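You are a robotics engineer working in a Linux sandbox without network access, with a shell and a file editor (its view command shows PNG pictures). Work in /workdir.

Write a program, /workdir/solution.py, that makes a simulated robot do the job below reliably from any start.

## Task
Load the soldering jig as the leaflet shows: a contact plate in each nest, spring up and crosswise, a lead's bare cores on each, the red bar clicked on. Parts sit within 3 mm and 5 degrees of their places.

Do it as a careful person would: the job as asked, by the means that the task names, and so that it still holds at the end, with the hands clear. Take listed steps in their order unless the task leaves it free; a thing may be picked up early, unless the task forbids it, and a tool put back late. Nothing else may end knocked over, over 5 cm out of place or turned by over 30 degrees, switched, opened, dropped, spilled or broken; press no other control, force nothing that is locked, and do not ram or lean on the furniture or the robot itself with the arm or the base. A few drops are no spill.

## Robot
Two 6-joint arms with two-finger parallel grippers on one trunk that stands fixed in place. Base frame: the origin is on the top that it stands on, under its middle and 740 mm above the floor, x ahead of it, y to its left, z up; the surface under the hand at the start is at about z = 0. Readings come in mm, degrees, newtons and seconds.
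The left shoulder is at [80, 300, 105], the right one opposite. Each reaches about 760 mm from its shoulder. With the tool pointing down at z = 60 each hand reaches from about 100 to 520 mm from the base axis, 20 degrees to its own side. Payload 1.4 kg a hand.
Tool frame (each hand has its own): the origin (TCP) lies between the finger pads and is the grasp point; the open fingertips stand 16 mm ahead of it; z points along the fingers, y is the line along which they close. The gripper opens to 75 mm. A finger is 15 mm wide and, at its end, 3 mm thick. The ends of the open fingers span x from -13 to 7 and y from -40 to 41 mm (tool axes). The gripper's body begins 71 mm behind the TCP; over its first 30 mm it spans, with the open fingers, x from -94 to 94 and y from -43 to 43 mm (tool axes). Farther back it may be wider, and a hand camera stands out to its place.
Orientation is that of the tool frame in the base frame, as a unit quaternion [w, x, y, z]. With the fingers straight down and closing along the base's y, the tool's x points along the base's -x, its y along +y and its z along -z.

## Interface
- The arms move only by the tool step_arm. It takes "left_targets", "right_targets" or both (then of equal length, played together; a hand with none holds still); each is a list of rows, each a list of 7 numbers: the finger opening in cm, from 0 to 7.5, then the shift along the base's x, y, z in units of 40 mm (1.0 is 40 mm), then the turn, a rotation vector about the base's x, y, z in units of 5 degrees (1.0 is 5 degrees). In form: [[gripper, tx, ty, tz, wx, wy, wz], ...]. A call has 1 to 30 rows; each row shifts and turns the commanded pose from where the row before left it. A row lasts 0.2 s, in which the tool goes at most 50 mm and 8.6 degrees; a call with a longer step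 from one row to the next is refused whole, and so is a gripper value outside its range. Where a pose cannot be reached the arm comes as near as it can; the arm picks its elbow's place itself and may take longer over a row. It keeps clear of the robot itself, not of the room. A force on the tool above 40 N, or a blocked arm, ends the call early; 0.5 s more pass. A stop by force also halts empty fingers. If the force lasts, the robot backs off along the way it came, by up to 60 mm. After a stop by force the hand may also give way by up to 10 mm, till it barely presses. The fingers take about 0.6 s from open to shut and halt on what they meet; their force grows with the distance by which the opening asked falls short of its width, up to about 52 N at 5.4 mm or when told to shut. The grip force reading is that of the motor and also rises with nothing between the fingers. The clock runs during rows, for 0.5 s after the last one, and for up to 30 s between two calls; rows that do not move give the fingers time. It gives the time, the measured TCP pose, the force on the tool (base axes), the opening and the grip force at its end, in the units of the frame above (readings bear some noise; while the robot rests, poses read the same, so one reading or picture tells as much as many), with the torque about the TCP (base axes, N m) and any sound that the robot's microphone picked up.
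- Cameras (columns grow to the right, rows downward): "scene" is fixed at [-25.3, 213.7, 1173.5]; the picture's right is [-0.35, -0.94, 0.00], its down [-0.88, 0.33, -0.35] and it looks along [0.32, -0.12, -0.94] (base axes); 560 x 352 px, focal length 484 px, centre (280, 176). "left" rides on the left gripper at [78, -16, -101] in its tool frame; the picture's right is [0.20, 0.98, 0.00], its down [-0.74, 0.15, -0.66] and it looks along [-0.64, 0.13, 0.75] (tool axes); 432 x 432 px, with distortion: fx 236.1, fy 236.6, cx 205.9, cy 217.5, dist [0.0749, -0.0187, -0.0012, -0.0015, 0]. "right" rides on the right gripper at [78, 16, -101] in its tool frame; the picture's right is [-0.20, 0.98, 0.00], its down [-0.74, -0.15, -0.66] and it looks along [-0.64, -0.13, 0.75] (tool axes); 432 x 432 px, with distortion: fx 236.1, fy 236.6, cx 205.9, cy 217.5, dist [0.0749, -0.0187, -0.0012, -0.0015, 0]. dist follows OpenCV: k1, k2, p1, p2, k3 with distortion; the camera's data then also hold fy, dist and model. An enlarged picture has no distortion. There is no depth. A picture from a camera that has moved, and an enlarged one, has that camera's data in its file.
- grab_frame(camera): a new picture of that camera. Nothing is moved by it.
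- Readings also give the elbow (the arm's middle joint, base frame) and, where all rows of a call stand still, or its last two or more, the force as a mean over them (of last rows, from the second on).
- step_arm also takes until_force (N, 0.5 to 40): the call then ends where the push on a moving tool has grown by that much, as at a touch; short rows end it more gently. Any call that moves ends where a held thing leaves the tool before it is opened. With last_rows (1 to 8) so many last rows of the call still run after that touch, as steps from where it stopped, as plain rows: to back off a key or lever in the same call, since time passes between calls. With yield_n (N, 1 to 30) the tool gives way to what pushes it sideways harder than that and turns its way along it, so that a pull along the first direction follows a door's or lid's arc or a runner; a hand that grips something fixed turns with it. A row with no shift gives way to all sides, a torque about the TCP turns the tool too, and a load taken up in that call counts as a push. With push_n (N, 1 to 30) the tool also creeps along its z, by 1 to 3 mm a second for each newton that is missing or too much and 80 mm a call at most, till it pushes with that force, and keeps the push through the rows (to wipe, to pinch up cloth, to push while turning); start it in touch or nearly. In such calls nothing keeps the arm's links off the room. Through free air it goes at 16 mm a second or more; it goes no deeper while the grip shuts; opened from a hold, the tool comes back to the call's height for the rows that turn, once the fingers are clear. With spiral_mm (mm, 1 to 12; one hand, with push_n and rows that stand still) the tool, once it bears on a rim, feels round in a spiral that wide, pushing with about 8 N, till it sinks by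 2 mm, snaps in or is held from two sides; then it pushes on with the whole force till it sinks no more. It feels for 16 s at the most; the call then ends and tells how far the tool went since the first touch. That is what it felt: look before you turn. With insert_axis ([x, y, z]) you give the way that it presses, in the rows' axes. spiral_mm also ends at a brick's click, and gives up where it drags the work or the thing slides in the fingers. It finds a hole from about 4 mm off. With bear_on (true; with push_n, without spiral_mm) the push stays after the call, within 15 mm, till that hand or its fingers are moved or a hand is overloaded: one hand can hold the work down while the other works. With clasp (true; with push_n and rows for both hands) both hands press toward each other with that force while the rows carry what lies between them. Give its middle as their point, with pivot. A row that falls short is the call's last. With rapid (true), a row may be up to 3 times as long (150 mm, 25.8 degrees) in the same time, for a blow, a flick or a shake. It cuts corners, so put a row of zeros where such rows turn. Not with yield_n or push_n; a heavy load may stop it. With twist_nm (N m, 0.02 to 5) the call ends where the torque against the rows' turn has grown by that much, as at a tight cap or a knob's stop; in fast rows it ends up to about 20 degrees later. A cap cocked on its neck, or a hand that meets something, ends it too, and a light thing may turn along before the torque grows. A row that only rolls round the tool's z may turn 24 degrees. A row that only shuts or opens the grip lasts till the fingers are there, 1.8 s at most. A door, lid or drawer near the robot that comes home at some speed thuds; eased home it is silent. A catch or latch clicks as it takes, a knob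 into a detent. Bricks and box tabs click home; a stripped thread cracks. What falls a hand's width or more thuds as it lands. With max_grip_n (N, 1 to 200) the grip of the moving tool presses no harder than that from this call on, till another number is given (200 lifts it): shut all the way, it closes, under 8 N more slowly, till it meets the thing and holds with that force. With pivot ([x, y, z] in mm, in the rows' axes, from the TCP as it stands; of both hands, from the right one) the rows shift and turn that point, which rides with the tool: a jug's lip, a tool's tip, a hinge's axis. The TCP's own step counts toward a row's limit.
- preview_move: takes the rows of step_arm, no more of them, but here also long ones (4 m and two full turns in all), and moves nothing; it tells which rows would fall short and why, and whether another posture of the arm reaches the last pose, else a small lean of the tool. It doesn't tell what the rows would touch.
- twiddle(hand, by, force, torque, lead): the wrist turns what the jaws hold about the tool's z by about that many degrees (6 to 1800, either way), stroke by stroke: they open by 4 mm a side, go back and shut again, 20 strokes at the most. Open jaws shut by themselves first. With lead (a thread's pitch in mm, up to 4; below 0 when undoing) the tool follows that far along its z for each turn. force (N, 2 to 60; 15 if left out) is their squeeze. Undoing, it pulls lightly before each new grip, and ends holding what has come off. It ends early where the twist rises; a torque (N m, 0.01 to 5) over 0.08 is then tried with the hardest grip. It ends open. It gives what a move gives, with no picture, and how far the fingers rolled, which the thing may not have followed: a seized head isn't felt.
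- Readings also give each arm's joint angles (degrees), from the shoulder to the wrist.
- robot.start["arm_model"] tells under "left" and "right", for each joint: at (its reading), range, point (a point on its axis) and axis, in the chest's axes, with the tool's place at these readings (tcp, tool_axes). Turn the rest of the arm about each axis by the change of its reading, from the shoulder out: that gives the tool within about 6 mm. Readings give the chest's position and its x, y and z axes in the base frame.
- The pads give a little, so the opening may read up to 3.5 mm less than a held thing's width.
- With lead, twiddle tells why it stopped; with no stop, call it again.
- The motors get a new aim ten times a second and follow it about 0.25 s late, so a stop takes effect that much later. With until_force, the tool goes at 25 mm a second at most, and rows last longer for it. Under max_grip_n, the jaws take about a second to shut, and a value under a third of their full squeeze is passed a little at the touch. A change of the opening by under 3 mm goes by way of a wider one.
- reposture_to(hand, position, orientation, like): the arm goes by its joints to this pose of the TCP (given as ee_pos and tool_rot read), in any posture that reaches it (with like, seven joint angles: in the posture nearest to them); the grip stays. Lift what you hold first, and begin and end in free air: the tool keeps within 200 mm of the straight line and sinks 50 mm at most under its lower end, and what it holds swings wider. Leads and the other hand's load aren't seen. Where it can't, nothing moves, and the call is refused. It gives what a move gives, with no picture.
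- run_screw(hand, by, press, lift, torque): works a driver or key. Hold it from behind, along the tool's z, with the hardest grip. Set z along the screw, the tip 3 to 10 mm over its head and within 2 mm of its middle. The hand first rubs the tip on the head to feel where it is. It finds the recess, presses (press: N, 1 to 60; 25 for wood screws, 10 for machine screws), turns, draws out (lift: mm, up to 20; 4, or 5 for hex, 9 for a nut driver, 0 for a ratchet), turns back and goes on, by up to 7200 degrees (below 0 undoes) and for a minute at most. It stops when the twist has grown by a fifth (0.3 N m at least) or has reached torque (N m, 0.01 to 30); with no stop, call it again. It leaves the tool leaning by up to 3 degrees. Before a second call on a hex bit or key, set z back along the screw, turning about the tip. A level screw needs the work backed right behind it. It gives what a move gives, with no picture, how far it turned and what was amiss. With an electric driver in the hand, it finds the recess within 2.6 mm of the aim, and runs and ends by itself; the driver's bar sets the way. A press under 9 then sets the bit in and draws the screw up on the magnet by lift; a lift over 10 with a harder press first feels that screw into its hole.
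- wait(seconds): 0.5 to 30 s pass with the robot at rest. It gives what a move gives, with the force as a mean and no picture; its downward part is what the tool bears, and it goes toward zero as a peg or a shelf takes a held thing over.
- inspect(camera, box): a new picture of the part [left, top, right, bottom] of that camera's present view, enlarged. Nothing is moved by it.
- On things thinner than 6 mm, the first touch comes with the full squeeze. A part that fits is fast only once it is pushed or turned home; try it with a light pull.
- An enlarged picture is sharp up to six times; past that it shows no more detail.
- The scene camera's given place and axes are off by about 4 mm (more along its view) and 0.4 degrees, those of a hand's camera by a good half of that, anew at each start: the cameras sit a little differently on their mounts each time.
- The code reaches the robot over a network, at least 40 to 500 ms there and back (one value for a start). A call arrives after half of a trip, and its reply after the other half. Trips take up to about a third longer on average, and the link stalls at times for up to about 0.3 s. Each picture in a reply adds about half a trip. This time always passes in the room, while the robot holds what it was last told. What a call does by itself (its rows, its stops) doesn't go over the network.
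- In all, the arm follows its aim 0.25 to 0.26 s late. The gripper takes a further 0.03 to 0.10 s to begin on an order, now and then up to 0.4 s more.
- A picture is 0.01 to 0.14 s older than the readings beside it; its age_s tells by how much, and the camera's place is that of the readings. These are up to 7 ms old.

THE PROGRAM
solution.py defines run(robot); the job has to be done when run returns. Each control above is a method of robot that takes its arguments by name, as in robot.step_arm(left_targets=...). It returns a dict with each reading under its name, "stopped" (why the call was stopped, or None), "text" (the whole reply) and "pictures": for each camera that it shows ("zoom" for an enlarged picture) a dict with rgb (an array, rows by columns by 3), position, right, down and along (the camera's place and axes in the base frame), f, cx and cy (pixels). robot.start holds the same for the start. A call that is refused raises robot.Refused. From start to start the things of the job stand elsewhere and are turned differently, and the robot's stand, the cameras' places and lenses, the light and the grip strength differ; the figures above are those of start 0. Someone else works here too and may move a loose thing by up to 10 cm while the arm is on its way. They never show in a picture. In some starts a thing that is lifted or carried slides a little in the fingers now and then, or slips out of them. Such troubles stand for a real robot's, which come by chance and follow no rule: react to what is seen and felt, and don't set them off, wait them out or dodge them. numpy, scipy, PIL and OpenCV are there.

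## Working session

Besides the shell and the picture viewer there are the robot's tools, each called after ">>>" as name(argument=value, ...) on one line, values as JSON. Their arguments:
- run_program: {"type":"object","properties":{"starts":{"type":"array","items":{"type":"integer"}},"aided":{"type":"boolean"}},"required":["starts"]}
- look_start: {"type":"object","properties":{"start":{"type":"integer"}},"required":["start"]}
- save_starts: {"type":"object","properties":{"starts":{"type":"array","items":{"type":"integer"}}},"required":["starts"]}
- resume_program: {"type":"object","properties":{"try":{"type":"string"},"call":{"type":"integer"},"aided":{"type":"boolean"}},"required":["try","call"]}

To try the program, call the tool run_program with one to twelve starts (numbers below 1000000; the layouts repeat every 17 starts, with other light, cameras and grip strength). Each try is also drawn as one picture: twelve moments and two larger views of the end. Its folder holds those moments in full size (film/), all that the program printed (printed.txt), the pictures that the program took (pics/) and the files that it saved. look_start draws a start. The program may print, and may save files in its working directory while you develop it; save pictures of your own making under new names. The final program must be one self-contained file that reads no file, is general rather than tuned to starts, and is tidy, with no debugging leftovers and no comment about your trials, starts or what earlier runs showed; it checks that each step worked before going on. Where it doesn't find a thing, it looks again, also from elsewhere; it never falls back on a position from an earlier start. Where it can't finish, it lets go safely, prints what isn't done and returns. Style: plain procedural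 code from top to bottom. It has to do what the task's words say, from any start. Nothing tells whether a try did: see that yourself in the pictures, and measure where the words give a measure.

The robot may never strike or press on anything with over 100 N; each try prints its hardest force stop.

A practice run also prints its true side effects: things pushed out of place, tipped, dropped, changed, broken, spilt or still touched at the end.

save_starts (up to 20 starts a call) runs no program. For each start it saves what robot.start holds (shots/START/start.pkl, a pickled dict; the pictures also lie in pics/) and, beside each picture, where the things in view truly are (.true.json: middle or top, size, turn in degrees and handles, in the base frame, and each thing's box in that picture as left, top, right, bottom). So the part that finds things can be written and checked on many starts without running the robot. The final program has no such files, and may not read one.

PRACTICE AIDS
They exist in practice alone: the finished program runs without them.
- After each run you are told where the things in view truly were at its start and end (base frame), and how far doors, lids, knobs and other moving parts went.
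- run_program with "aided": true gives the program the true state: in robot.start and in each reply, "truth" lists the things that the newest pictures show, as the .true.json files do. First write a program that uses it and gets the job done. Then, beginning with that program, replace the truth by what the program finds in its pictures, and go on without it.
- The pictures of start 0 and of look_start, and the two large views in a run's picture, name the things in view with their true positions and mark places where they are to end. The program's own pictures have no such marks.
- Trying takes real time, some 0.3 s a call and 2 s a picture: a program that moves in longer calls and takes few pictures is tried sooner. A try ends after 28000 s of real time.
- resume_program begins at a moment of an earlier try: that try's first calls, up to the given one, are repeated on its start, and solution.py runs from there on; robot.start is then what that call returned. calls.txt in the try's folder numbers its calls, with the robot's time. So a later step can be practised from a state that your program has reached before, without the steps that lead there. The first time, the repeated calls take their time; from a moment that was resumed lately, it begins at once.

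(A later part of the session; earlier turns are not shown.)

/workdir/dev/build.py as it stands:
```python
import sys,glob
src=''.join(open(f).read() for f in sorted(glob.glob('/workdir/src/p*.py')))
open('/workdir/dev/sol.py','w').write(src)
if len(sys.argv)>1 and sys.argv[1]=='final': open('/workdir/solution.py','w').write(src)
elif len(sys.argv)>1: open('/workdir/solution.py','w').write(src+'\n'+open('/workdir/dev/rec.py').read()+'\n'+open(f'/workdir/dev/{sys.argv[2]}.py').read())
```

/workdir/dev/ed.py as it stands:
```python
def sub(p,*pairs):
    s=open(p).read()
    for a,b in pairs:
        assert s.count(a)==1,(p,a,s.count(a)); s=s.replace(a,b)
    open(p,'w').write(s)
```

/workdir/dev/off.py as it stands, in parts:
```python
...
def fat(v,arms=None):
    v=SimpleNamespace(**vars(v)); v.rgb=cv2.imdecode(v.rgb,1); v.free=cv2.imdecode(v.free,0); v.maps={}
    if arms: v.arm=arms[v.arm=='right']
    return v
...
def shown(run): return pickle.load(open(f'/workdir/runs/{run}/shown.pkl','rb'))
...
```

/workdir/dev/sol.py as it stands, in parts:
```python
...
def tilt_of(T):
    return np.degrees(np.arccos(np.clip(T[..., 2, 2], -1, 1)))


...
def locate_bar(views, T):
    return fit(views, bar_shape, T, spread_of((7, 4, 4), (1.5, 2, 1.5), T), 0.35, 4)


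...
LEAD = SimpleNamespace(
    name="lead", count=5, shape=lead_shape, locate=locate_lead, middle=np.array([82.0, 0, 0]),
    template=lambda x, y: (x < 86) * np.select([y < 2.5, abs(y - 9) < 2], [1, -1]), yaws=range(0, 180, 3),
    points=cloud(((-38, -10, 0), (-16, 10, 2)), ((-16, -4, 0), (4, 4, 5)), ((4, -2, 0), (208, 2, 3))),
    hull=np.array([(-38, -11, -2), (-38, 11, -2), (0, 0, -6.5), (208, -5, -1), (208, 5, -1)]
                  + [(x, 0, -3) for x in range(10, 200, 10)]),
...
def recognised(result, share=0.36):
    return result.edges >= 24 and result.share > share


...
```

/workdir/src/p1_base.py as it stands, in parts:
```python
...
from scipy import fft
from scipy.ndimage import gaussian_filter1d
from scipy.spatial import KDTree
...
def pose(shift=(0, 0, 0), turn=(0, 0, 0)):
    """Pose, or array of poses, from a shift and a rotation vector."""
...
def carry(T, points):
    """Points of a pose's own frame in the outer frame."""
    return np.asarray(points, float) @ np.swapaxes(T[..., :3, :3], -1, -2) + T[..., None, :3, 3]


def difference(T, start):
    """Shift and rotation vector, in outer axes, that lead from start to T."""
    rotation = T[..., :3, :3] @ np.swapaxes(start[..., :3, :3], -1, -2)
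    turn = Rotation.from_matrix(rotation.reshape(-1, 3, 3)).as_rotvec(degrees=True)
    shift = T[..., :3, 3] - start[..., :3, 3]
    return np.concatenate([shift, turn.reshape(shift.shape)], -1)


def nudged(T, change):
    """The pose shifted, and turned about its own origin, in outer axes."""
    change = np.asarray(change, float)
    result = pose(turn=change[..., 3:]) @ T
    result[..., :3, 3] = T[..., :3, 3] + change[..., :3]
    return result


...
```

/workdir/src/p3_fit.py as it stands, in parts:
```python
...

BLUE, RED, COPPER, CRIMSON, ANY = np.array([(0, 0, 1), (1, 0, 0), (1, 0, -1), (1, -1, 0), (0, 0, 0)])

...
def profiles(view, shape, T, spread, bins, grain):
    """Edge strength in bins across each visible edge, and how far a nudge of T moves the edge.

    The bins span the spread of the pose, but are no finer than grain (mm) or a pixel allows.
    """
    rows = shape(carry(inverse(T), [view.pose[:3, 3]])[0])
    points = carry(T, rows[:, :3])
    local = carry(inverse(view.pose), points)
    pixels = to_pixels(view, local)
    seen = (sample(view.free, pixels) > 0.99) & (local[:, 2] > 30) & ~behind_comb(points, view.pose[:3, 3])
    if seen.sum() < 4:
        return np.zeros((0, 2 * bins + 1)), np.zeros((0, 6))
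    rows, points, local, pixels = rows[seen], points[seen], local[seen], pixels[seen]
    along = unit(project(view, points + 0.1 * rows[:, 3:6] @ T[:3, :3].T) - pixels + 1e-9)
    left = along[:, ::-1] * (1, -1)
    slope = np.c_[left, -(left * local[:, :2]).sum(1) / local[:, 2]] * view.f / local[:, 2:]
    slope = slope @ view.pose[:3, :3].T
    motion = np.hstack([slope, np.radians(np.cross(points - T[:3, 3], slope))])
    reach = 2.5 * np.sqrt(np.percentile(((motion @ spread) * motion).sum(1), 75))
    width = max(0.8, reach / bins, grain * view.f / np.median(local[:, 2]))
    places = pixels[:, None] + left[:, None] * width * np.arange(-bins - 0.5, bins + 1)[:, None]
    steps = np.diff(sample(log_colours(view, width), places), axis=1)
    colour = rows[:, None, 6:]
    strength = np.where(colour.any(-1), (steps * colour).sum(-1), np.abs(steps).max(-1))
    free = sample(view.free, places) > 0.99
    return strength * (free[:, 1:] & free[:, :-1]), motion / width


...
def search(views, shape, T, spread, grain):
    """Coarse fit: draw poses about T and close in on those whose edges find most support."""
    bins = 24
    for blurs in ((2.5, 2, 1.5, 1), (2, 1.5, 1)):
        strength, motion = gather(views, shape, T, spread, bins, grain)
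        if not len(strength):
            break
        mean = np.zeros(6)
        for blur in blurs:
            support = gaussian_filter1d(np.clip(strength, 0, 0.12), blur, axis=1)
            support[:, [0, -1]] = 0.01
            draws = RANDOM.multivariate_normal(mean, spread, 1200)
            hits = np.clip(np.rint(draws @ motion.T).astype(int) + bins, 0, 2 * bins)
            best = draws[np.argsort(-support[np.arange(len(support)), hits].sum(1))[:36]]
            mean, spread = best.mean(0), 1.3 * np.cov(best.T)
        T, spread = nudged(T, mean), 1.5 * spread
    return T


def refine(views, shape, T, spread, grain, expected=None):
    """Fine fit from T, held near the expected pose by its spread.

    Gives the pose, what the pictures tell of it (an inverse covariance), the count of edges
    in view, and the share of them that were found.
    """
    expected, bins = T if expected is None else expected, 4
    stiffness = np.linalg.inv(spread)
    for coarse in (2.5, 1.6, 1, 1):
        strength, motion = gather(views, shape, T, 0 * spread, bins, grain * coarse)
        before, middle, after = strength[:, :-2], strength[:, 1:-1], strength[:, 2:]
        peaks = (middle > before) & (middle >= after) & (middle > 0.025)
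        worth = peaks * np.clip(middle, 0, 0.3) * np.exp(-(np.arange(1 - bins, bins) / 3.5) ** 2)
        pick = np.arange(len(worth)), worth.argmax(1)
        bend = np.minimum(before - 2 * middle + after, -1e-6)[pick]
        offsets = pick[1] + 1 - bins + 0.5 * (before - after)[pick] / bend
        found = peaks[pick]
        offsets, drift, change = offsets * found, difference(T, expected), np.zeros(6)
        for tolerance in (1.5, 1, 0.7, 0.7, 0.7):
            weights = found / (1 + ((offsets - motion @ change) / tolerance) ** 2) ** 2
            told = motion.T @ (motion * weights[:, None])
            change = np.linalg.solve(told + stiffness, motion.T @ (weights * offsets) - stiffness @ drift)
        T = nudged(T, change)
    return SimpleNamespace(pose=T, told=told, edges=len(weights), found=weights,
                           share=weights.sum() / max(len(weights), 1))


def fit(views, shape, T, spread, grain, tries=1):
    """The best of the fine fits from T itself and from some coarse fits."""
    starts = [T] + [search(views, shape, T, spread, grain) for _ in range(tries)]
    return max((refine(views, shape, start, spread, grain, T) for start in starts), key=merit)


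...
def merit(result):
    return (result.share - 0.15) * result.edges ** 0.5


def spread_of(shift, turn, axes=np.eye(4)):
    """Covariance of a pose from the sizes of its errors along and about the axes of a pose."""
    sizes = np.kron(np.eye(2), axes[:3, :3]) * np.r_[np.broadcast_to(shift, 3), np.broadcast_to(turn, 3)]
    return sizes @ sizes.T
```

View /workdir/tmp/m.png

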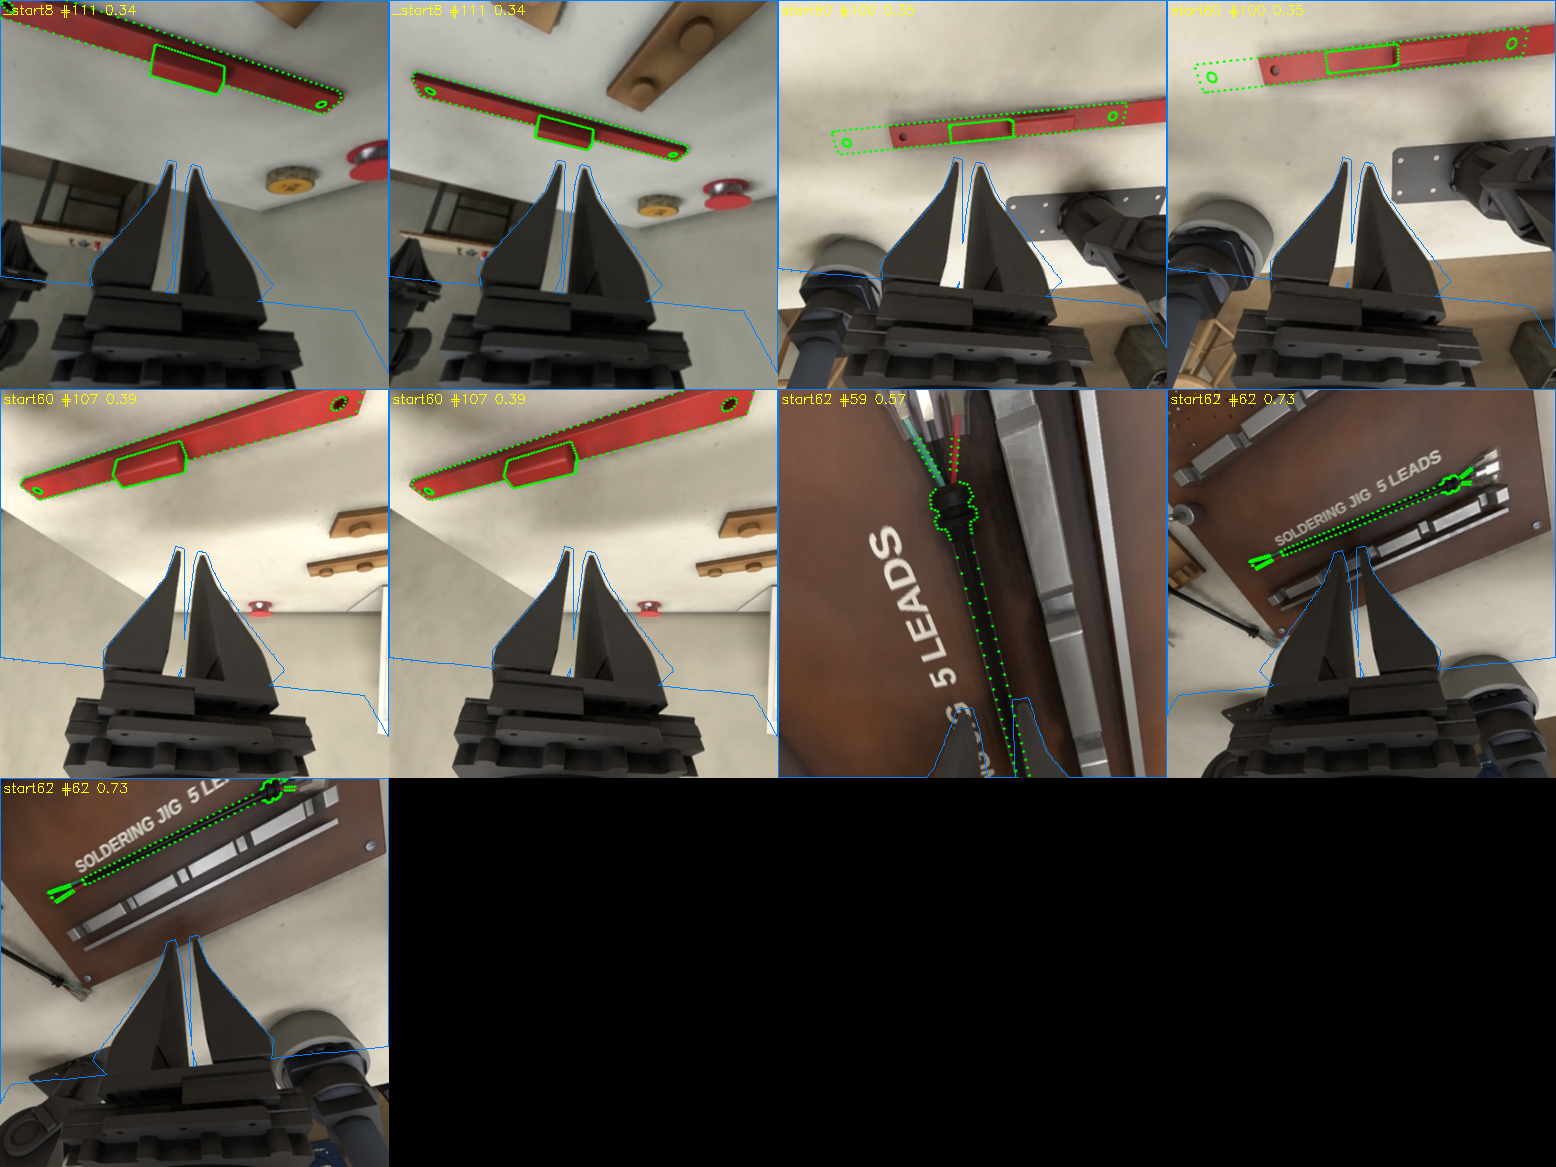

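```bash
cd /workdir && cp -r src tmp/src_024 && python3 - <<'E'
import sys; sys.path.insert(0,'dev')
from ed import sub
sub('src/p3_fit.py',
('''    """Edge strength in bins across each visible edge, and how far a nudge of T moves the edge.

''','''    """Edge strength in bins across each visible edge, and how far a nudge of T moves the edge.
    A seventh kind of nudge is the swell by which light and blur make dark things seem thicker.

'''),
('np.zeros((0, 2 * bins + 1)), np.zeros((0, 6))','np.zeros((0, 2 * bins + 1)), np.zeros((0, 7))'),
('''    return strength * (free[:, 1:] & free[:, :-1]), motion / width
''','''    swell = rows[:, 6:].sum(1) * np.hypot(0.3, 0.15 * view.f / local[:, 2])
    return strength * (free[:, 1:] & free[:, :-1]), np.c_[motion, swell] / width
'''),
('np.rint(draws @ motion.T)','np.rint(draws @ motion[:, :6].T)'),
('''    stiffness = np.linalg.inv(spread)
''','''    stiffness = block_diag(np.linalg.inv(spread), SWELL)
'''),
('difference(T, expected), np.zeros(6)','np.r_[difference(T, expected), 0], np.zeros(7)'),
('''        T = nudged(T, change)
    return SimpleNamespace(pose=T, told=told, edges=len(weights), found=weights,
                           share=weights.sum() / max(len(weights), 1))''','''        T = nudged(T, change[:6])
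    return SimpleNamespace(pose=T, told=told[:6, :6], edges=len(weights), swell=change[6],
                           share=weights.sum() / max(len(weights), 1))'''),
('BLUE, RED, COPPER','SWELL = 1\nBLUE, RED, COPPER'))
sub('src/p1_base.py',('from scipy.ndimage','from scipy.linalg import block_diag\nfrom scipy.ndimage'))
E
grep -n "\.found" src/*.py; cat > tmp/c7.py <<'E'
# re-run lead examine + the following pick sight, with and without swell
import sys; sys.path.insert(0,'/workdir/dev')
from off import *
import re
rows=[]
for run in sys.argv[1:]:
    S=shown(run); L=open(f'runs/{run}/log.txt').read().split('\n')
    tr={int(m[1]):int(m[2]) for l in L for m in [re.search(r'lead #(\d+).*TRUE \[\s*[\d.,]+\s+[-\d.,]+\s+(\d+)',l)] if m}
    for i,(n,what,k,T0,T,share,V) in enumerate(S[:-1]):
        if k=='lead' and what=='examine' and share>.4 and S[i+1][1:3]==('sight','lead') and i in tr:
            V=[fat(v) for v in V]; W=[fat(v) for v in S[i+1][6]]; out=[]
            for sw in (1e6,1):
                sol.SWELL=sw
                T1=fit(V,cable_shape,T@pose(LEAD.middle),spread_of((0.1, 4, 6), (0.1, 4, 2), T), 0.4, 4).pose@pose(-LEAD.middle)
                r=fit(V,lead_shape,T1,spread_of((2, 1, 2), (0.4, 1, 0.5), T),.3,2); best=None
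                focus=np.array([16,0,0]); lever=np.eye(6); lever[:3,3:]=-np.radians(np.cross(np.eye(3),r.pose[:3,:3]@focus)).T
                sp=spread_of((2.5,2.5,1),LEAD.sway,r.pose)
                for lo in (1,2,4):
                    q=fit(W,lead_shape,r.pose,lo**2*lever@sp@lever.T,.25,1+lo)
                    if best is None or merit(q)>1.2*merit(best)+.1: best=q
                    if recognised(best,.5): break
                z=lambda T: carry(T,[(56,0,0)])[0,2]-tr[i]
                out+=[r.share,z(r.pose),best.share,z(best.pose)]
            rows.append([int(run[-2:].strip('t')),i,tr[i]]+out+[r.swell,best.swell])
rows=np.array(rows); np.set_printoptions(threshold=9999); print(rows.round(2)); print(rows.mean(0).round(2)); print(rows.std(0).round(2))
E
time python3 tmp/c7.py 024_start3 024_start8 024_start52 024_start60 024_start62
```

```text
[[  3.    39.     5.     0.51   2.12   0.56  -0.7    0.56   2.43   0.63   2.18  -0.65  -0.95]
 [  3.    50.    21.     0.53   1.85   0.61   1.4    0.59   1.93   0.62   1.68  -0.78  -0.29]
 [  3.    57.    21.     0.52   1.17   0.61   0.58   0.58   1.2    0.64   0.93  -0.69  -0.25]
 [  3.    64.    21.     0.51   1.61   0.58   0.98   0.58   1.57   0.65   1.38  -0.88  -0.65]
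 [  3.    71.    21.     0.54   1.39   0.6    0.73   0.55   1.2    0.65   0.96  -0.41  -0.62]
 [  8.    58.     5.     0.35   0.27   0.5   -0.64   0.53   2.23   0.57   1.68  -1.71  -1.64]
 [  8.    78.    21.     0.39   1.03   0.55  -9.22   0.49   1.34   0.54   0.96  -1.31  -1.17]
 [  8.    86.    21.     0.34   0.78   0.5   -4.67   0.5    0.61   0.49   0.31  -1.73  -0.88]
 [  8.    93.    21.     0.36  -2.06   0.49  -2.82   0.44  -2.65   0.59  -2.88  -1.29  -0.59]
 [ 52.    42.     8.     0.62   0.07   0.63   0.     0.62   0.11   0.64   0.05  -0.12  -0.01]
 [ 52.    49.     5.     0.59   2.22   0.63   1.17   0.59   2.27   0.71   1.9   -0.19  -0.63]
 [ 52.    56.    21.     0.61   1.91   0.69   1.49   0.62   2.01   0.69   1.78  -0.3   -0.11]
 [ 52.    63.    21.     0.62   0.52   0.71   0.33   0.63   0.59   0.71   0.36  -0.28   0.01]
 [ 52.    70.    21.     0.59   1.02   0.64   1.33   0.6    1.09   0.63   1.39  -0.21   0.02]
 [ 60.    49.     5.     0.51   2.52   0.54   1.24   0.56   2.73   0.67   2.18  -0.56  -0.96]
 [ 60.    56.    21.     0.49   0.01   0.62  -0.42   0.58  -0.06   0.61  -0.32  -0.85  -0.14]
 [ 60.    63.    21.     0.46   2.83   0.55   2.11   0.54   3.01   0.61   2.65  -1.17  -0.52]
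 [ 60.    71.    21.     0.46   1.25   0.57   0.64   0.57   0.91   0.6    0.61  -1.07  -0.42]
 [ 60.    78.    15.     0.48   1.75   0.64   1.06   0.57   2.28   0.73   2.16  -0.92  -0.56]
 [ 62.    58.    17.     0.39   1.08   0.54  -7.98   0.45   2.14   0.56   1.89  -1.05  -1.59]
 [ 62.    60.    17.     0.34  -1.16   0.5   -9.1    0.54   1.24   0.53   0.92  -1.96  -1.61]
 [ 62.    62.    17.     0.41   2.     0.5   -7.98   0.46   1.92   0.55   1.42  -0.61  -1.79]
 [ 62.    69.    17.     0.38  -4.87   0.47  -4.85   0.41   6.04   0.56   0.4   -0.74  -1.49]
 [ 62.    71.    17.     0.35   3.78   0.46  -5.59   0.42   4.75   0.5    4.25  -1.04  -2.04]
 [ 62.    73.    17.     0.41   2.4    0.51  -6.02   0.45   2.29   0.53   1.95  -0.64  -1.59]
 [ 62.    77.    17.     0.38   2.25   0.51   1.73   0.41   2.59   0.56   3.13  -0.67  -0.73]
 [ 62.    88.    21.     0.45   1.61   0.59   1.08   0.61   1.9    0.59   1.69  -1.24  -0.39]
 [ 62.    95.     5.     0.43   4.72   0.57   4.01   0.58   5.2    0.67   5.11  -1.05  -0.75]
 [ 62.   103.    19.     0.41  -1.95   0.63  -2.69   0.49  -1.92   0.65  -2.27  -1.02  -0.37]
 [ 62.   110.    21.     0.48   0.27   0.6   -0.03   0.61   0.34   0.63   0.27  -1.09  -0.37]]
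[42.97 68.63 16.7   0.46  1.08  0.57 -1.43  0.54  1.71  0.61  1.29 -0.87 -0.77]
[24.98 17.06  5.91  0.09  1.8   0.06  3.65  0.07  1.73  0.06  1.55  0.45  0.58]
real	1m22.983s
user	1m57.573s
sys	0m1.554s
```

```bash
cd /workdir && python3 - <<'E'
import sys; sys.path.insert(0,'dev')
from ed import sub
sub('src/p3_fit.py',('swell = rows[:, 6:].sum(1) * np.hypot(0.3, 0.15 * view.f / local[:, 2])','swell = np.tanh(3 * steps.sum(1).mean(-1)) * np.hypot(0.4, 0.2 * view.f / local[:, 2])'))
E
python3 tmp/c7.py 024_start8 024_start62 024_start52 | tail -24 | cut -c1-100 | awk 'NR%3==0||NR>22'; cat > tmp/c8.py <<'E'
import sys; sys.path.insert(0,'/workdir/dev')
from off import *
R={}
for run in sys.argv[1:]:
    for i,(n,what,k,T0,T,share,V) in enumerate(shown(run)):
        if k=='bar' and what=='examine' or k=='plate' and what=='confirm' and i%2:
            V=[fat(v) for v in V]; out=[]
            for sw in (1e6,1):
                sol.SWELL=sw
                r=locate_bar(V,T0) if k=='bar' else fit(V,plate_shape,T0,spread_of(1.5,1.5),.25,2)
                d=difference(r.pose,T0); out+=[r.share,r.pose[2,3],tilt_of(r.pose)]+([] if k=='bar' else [*d[:2],d[5]])
            R.setdefault(k,[]).append(out+[r.swell])
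print(np.array(R['bar']).round(2)); print(np.percentile(R['plate'],[0,10,50,90,100],axis=0).round(2))
E
python3 tmp/c8.py 024_start3 024_start8 024_start52 024_start60 024_start62 023_start34 022_start37 022_start41
```

```text
 [  8.    86.    21.     0.33   0.88   0.51  -4.83   0.47   0.77   0.61   0.68  -1.24  -0.84]
 [ 62.    60.    17.     0.35   0.96   0.48  -6.08   0.55   1.4    0.62   0.92  -1.73  -1.64]
 [ 62.    71.    17.     0.35   3.77   0.47  -5.62   0.37   4.89   0.51   4.38  -0.85  -1.6 ]
 [ 62.    88.    21.     0.44   1.63   0.58   1.03   0.58   2.25   0.64   2.3   -0.77  -0.52]
 [ 62.   110.    21.     0.48   0.19   0.61  -0.19   0.61   0.46   0.65   0.4   -0.77  -0.37]
 [ 52.    56.    21.     0.61   1.88   0.69   1.46   0.62   1.95   0.71   1.91  -0.14  -0.15]
[48.7  73.05 16.45  0.44  0.9   0.56 -2.36  0.51  1.77  0.63  1.6  -0.7  -0.83]
[[ 0.48 -1.51  0.94  0.6   0.8   1.75 -1.64]
 [ 0.53  3.06  0.73  0.58  3.49  0.48 -0.64]
 [ 0.09 32.71  2.79  0.11 27.65  3.64 -0.32]
 [ 0.42  2.79  0.6   0.53  4.93  0.92 -1.62]
 [ 0.33  4.89  1.51  0.43  3.89  0.14 -1.71]
 [ 0.32  3.38  1.35  0.49  4.18  0.76 -2.55]
 [ 0.59 -3.82  1.43  0.6  -3.75  1.45 -0.17]
 [ 0.32  1.08  1.55  0.53  4.14  2.07 -2.31]
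 [ 0.34  1.76  2.83  0.58  3.57  2.71 -2.17]
 [ 0.49  1.54  0.29  0.67  2.21  0.81 -1.07]
 [ 0.09 32.95 12.9   0.1  31.84 12.52 -0.47]
 [ 0.07 20.96 10.19  0.05 31.52  8.76  0.3 ]
 [ 0.5  -1.97  1.25  0.56 -1.74  1.5  -0.55]
 [ 0.41  1.72  0.38  0.48  3.13  0.15 -1.18]
 [ 0.35  4.65  1.2   0.36  5.12  1.32 -0.36]
 [ 0.27  8.49  2.35  0.34  9.58  1.73 -1.28]
 [ 0.27  5.1   2.31  0.38  5.54  1.2  -1.41]
 [ 0.44  5.05  2.46  0.71  5.78  1.16 -1.53]
 [ 0.54  5.1   0.7   0.56  5.97  0.82 -0.8 ]
 [ 0.55  2.5   1.59  0.69  5.66  1.   -1.5 ]
 [ 0.38  4.55  1.18  0.4   5.39  1.51 -0.82]
 [ 0.39  7.57  0.86  0.52 10.1   1.28 -1.8 ]
 [ 0.53 -2.14  2.03  0.5  -1.06  1.13  0.08]
 [ 0.54  4.73  0.93  0.56  5.04  0.79 -0.37]
 [ 0.57  2.29  1.55  0.57  2.56  1.56 -0.24]
 [ 0.48  5.34  4.18  0.51  6.43  3.83 -0.85]]
[[ 0.41 21.55  0.05 -0.82 -1.19 -0.93  0.39 21.39  0.03 -0.81 -1.15 -1.08 -0.62]
 [ 0.43 21.82  0.14 -0.45 -0.75 -0.33  0.45 21.84  0.17 -0.49 -0.76 -0.4  -0.39]
 [ 0.55 22.16  0.42  0.14  0.08 -0.    0.56 22.2   0.43  0.15  0.12 -0.05 -0.1 ]
 [ 0.61 22.65  0.77  0.97  0.7   0.26  0.62 22.8   0.77  0.77  0.73  0.25  0.25]
 [ 0.65 22.83  1.22  1.63  1.32  0.67  0.64 22.93  1.1   1.33  1.39  0.5   0.3 ]]
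```

```bash
cd /workdir; ls; wc -l src/*.py; cat dev/build.py; cat dev/rec.py; cat dev/t_job.py
```

```text
dev
pics
runs
shots
solution.py
src
start0
tmp
  293 src/p1_base.py
   66 src/p2_view.py
  186 src/p3_fit.py
  114 src/p4_shapes.py
  125 src/p5_move.py
  218 src/p6_find.py
  136 src/p7_parts.py
  187 src/p8_kinds.py
  233 src/p9_handle.py
  115 src/pa_main.py
 1673 total
import sys,glob
src=''.join(open(f).read() for f in sorted(glob.glob('/workdir/src/p*.py')))
open('/workdir/dev/sol.py','w').write(src)
if len(sys.argv)>1 and sys.argv[1]=='final': open('/workdir/solution.py','w').write(src)
elif len(sys.argv)>1: open('/workdir/solution.py','w').write(src+'\n'+open('/workdir/dev/rec.py').read()+'\n'+open(f'/workdir/dev/{sys.argv[2]}.py').read())
import pickle, time, traceback, copy, os
np.set_printoptions(precision=1, suppress=True, linewidth=170)
REC=None; LIMIT=1900
class Rec:
    def __init__(s, robot):
        global REC; REC=s
        s._r=robot; s.start=robot.start; s.Refused=robot.Refused; s.n=0; s.truth={}; s.t=robot.start.get('t',0); s.views=[]; s.shown=[]; s.reply=robot.start; s.note(robot.start); s.file=open('log.txt','w')
    def note(s,r):
        for t in r.get('truth') or []: s.truth[(t['name'],tuple(t['centre']))]=t
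    def __getattr__(s,n):
        def f(**k):
            if s.t>LIMIT: raise TimeoutError('dev limit')
            r=getattr(s._r,n)(**k); s.n+=1; s.note(r); s.t=r.get('t',s.t); s.reply=r
            if n!='inspect':
                odd=[l for l in r['text'].split('\n') if any(w in l for w in ('leant','out of reach','thud','sound','click','heard'))]
                if r['stopped'] or odd or r.get('heard'): note('   !',r['stopped'],odd,r.get('heard'))
            return r
        return f
def slim(v):
    v=SimpleNamespace(**vars(v)); v.maps={}; v.arm=v.arm.side; v.rgb=cv2.imencode('.jpg',v.rgb,[1,96])[1]; v.free=cv2.imencode('.png',v.free)[1]; return v
def note(what,*a):
    if what in('examine','sight','confirm'):
        th,r,V=a; REC.shown.append((REC.n,what,th.kind.name,th.pose,r.pose,r.share,[slim(v) for v in V]))
        a=(th.kind.name,'#%d'%(len(REC.shown)-1),'at',r.pose[:3,3],'yaw %.0f tilt %.0f'%(yaw_of(r.pose),tilt_of(r.pose)),'moved',difference(r.pose,th.pose),'share %.2f/%d'%(r.share,r.edges))
        if what=='confirm' or th.kind is not PLATE: a+=(true_of(th.kind,r.pose,V[0].arm),)
    print(REC.n,'%.0f'%REC.t,what,*['%.2f'%x if isinstance(x,float) else x for x in a],file=REC.file,flush=True)
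def true_of(kind,T,arm):
    L=[t for t in REC.reply.get('truth') or [] if {'plate':'contact','lead':'stripped','bar':'clamp bar'}[kind.name] in t['name']]
    if not L: return ''
    c=carry(inverse(arm.base)@T,[{'plate':(0,0,7),'lead':(81.3,0,0),'bar':(0,0,14)}[kind.name]])[0]
    t=min(L,key=lambda t:np.linalg.norm(c-t['centre'])); return 'TRUE %s y%s t%s'%(t['centre'],t['yaw'],t['tilt'])
def checkpoint(job):
    j=copy.copy(job); j.views=[]; j.arms=[copy.copy(a) for a in job.arms]; j.things=[copy.copy(t) for t in job.things]
    for a in j.arms: a.robot=None; a.sightings=[]; a.lens={k:v for k,v in a.lens.items() if k!='rgb'}; a.held=None; a.grasp=None
    for t in j.things: t.kind=t.kind.name; t.seen_by=t.seen_by and t.seen_by.side
    import gzip; pickle.dump(j,gzip.open('cp%d.pkl'%REC.n,'wb',1)); note('checkpoint')
def restore(robot,path):
    import gzip; job=pickle.load(gzip.open(path)); robot.n=int(path.split('cp')[-1][:-4])
    for a in job.arms: a.robot=robot; a.sounds=job.sounds
    for t in job.things: t.kind=globals()[t.kind.upper()]; t.seen_by={a.side:a for a in job.arms}.get(t.seen_by)
    return job
def finish():
    pickle.dump(REC.shown,open('shown.pkl','wb')); pickle.dump(REC.views,open('views.pkl','wb'))
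_spot=spot_parts
def spot_parts(job,views):
    _spot(job,views); REC.views.append([slim(v) for v in views])
    note('spotted',*['%s%s%.2f'%(t.kind.name[0],carry(t.pose,[t.kind.middle])[0].round().astype(int),t.score) for t in job.things if t.place is None])
_align=align
def align(arm):
    r=_align(arm); note('    align',carry(r.pose,[tool_pose(arm)[:3,3]])[0]-tool_pose(arm)[:3,3],difference(r.pose,np.eye(4))[3:].round(2).tolist(),'%.2f/%d'%(r.share,r.edges)); return r
_run=run
def run(robot):
    robot=Rec(robot)
    try:
        if robot.t>1:
            job=restore(robot,open('/workdir/tmp/resume.txt').read().strip()); print(load_jig(job))
            for a in job.arms: park(job,a)
        else: _run(robot)
    except Exception: note(traceback.format_exc()); print(traceback.format_exc())
    finish()
```

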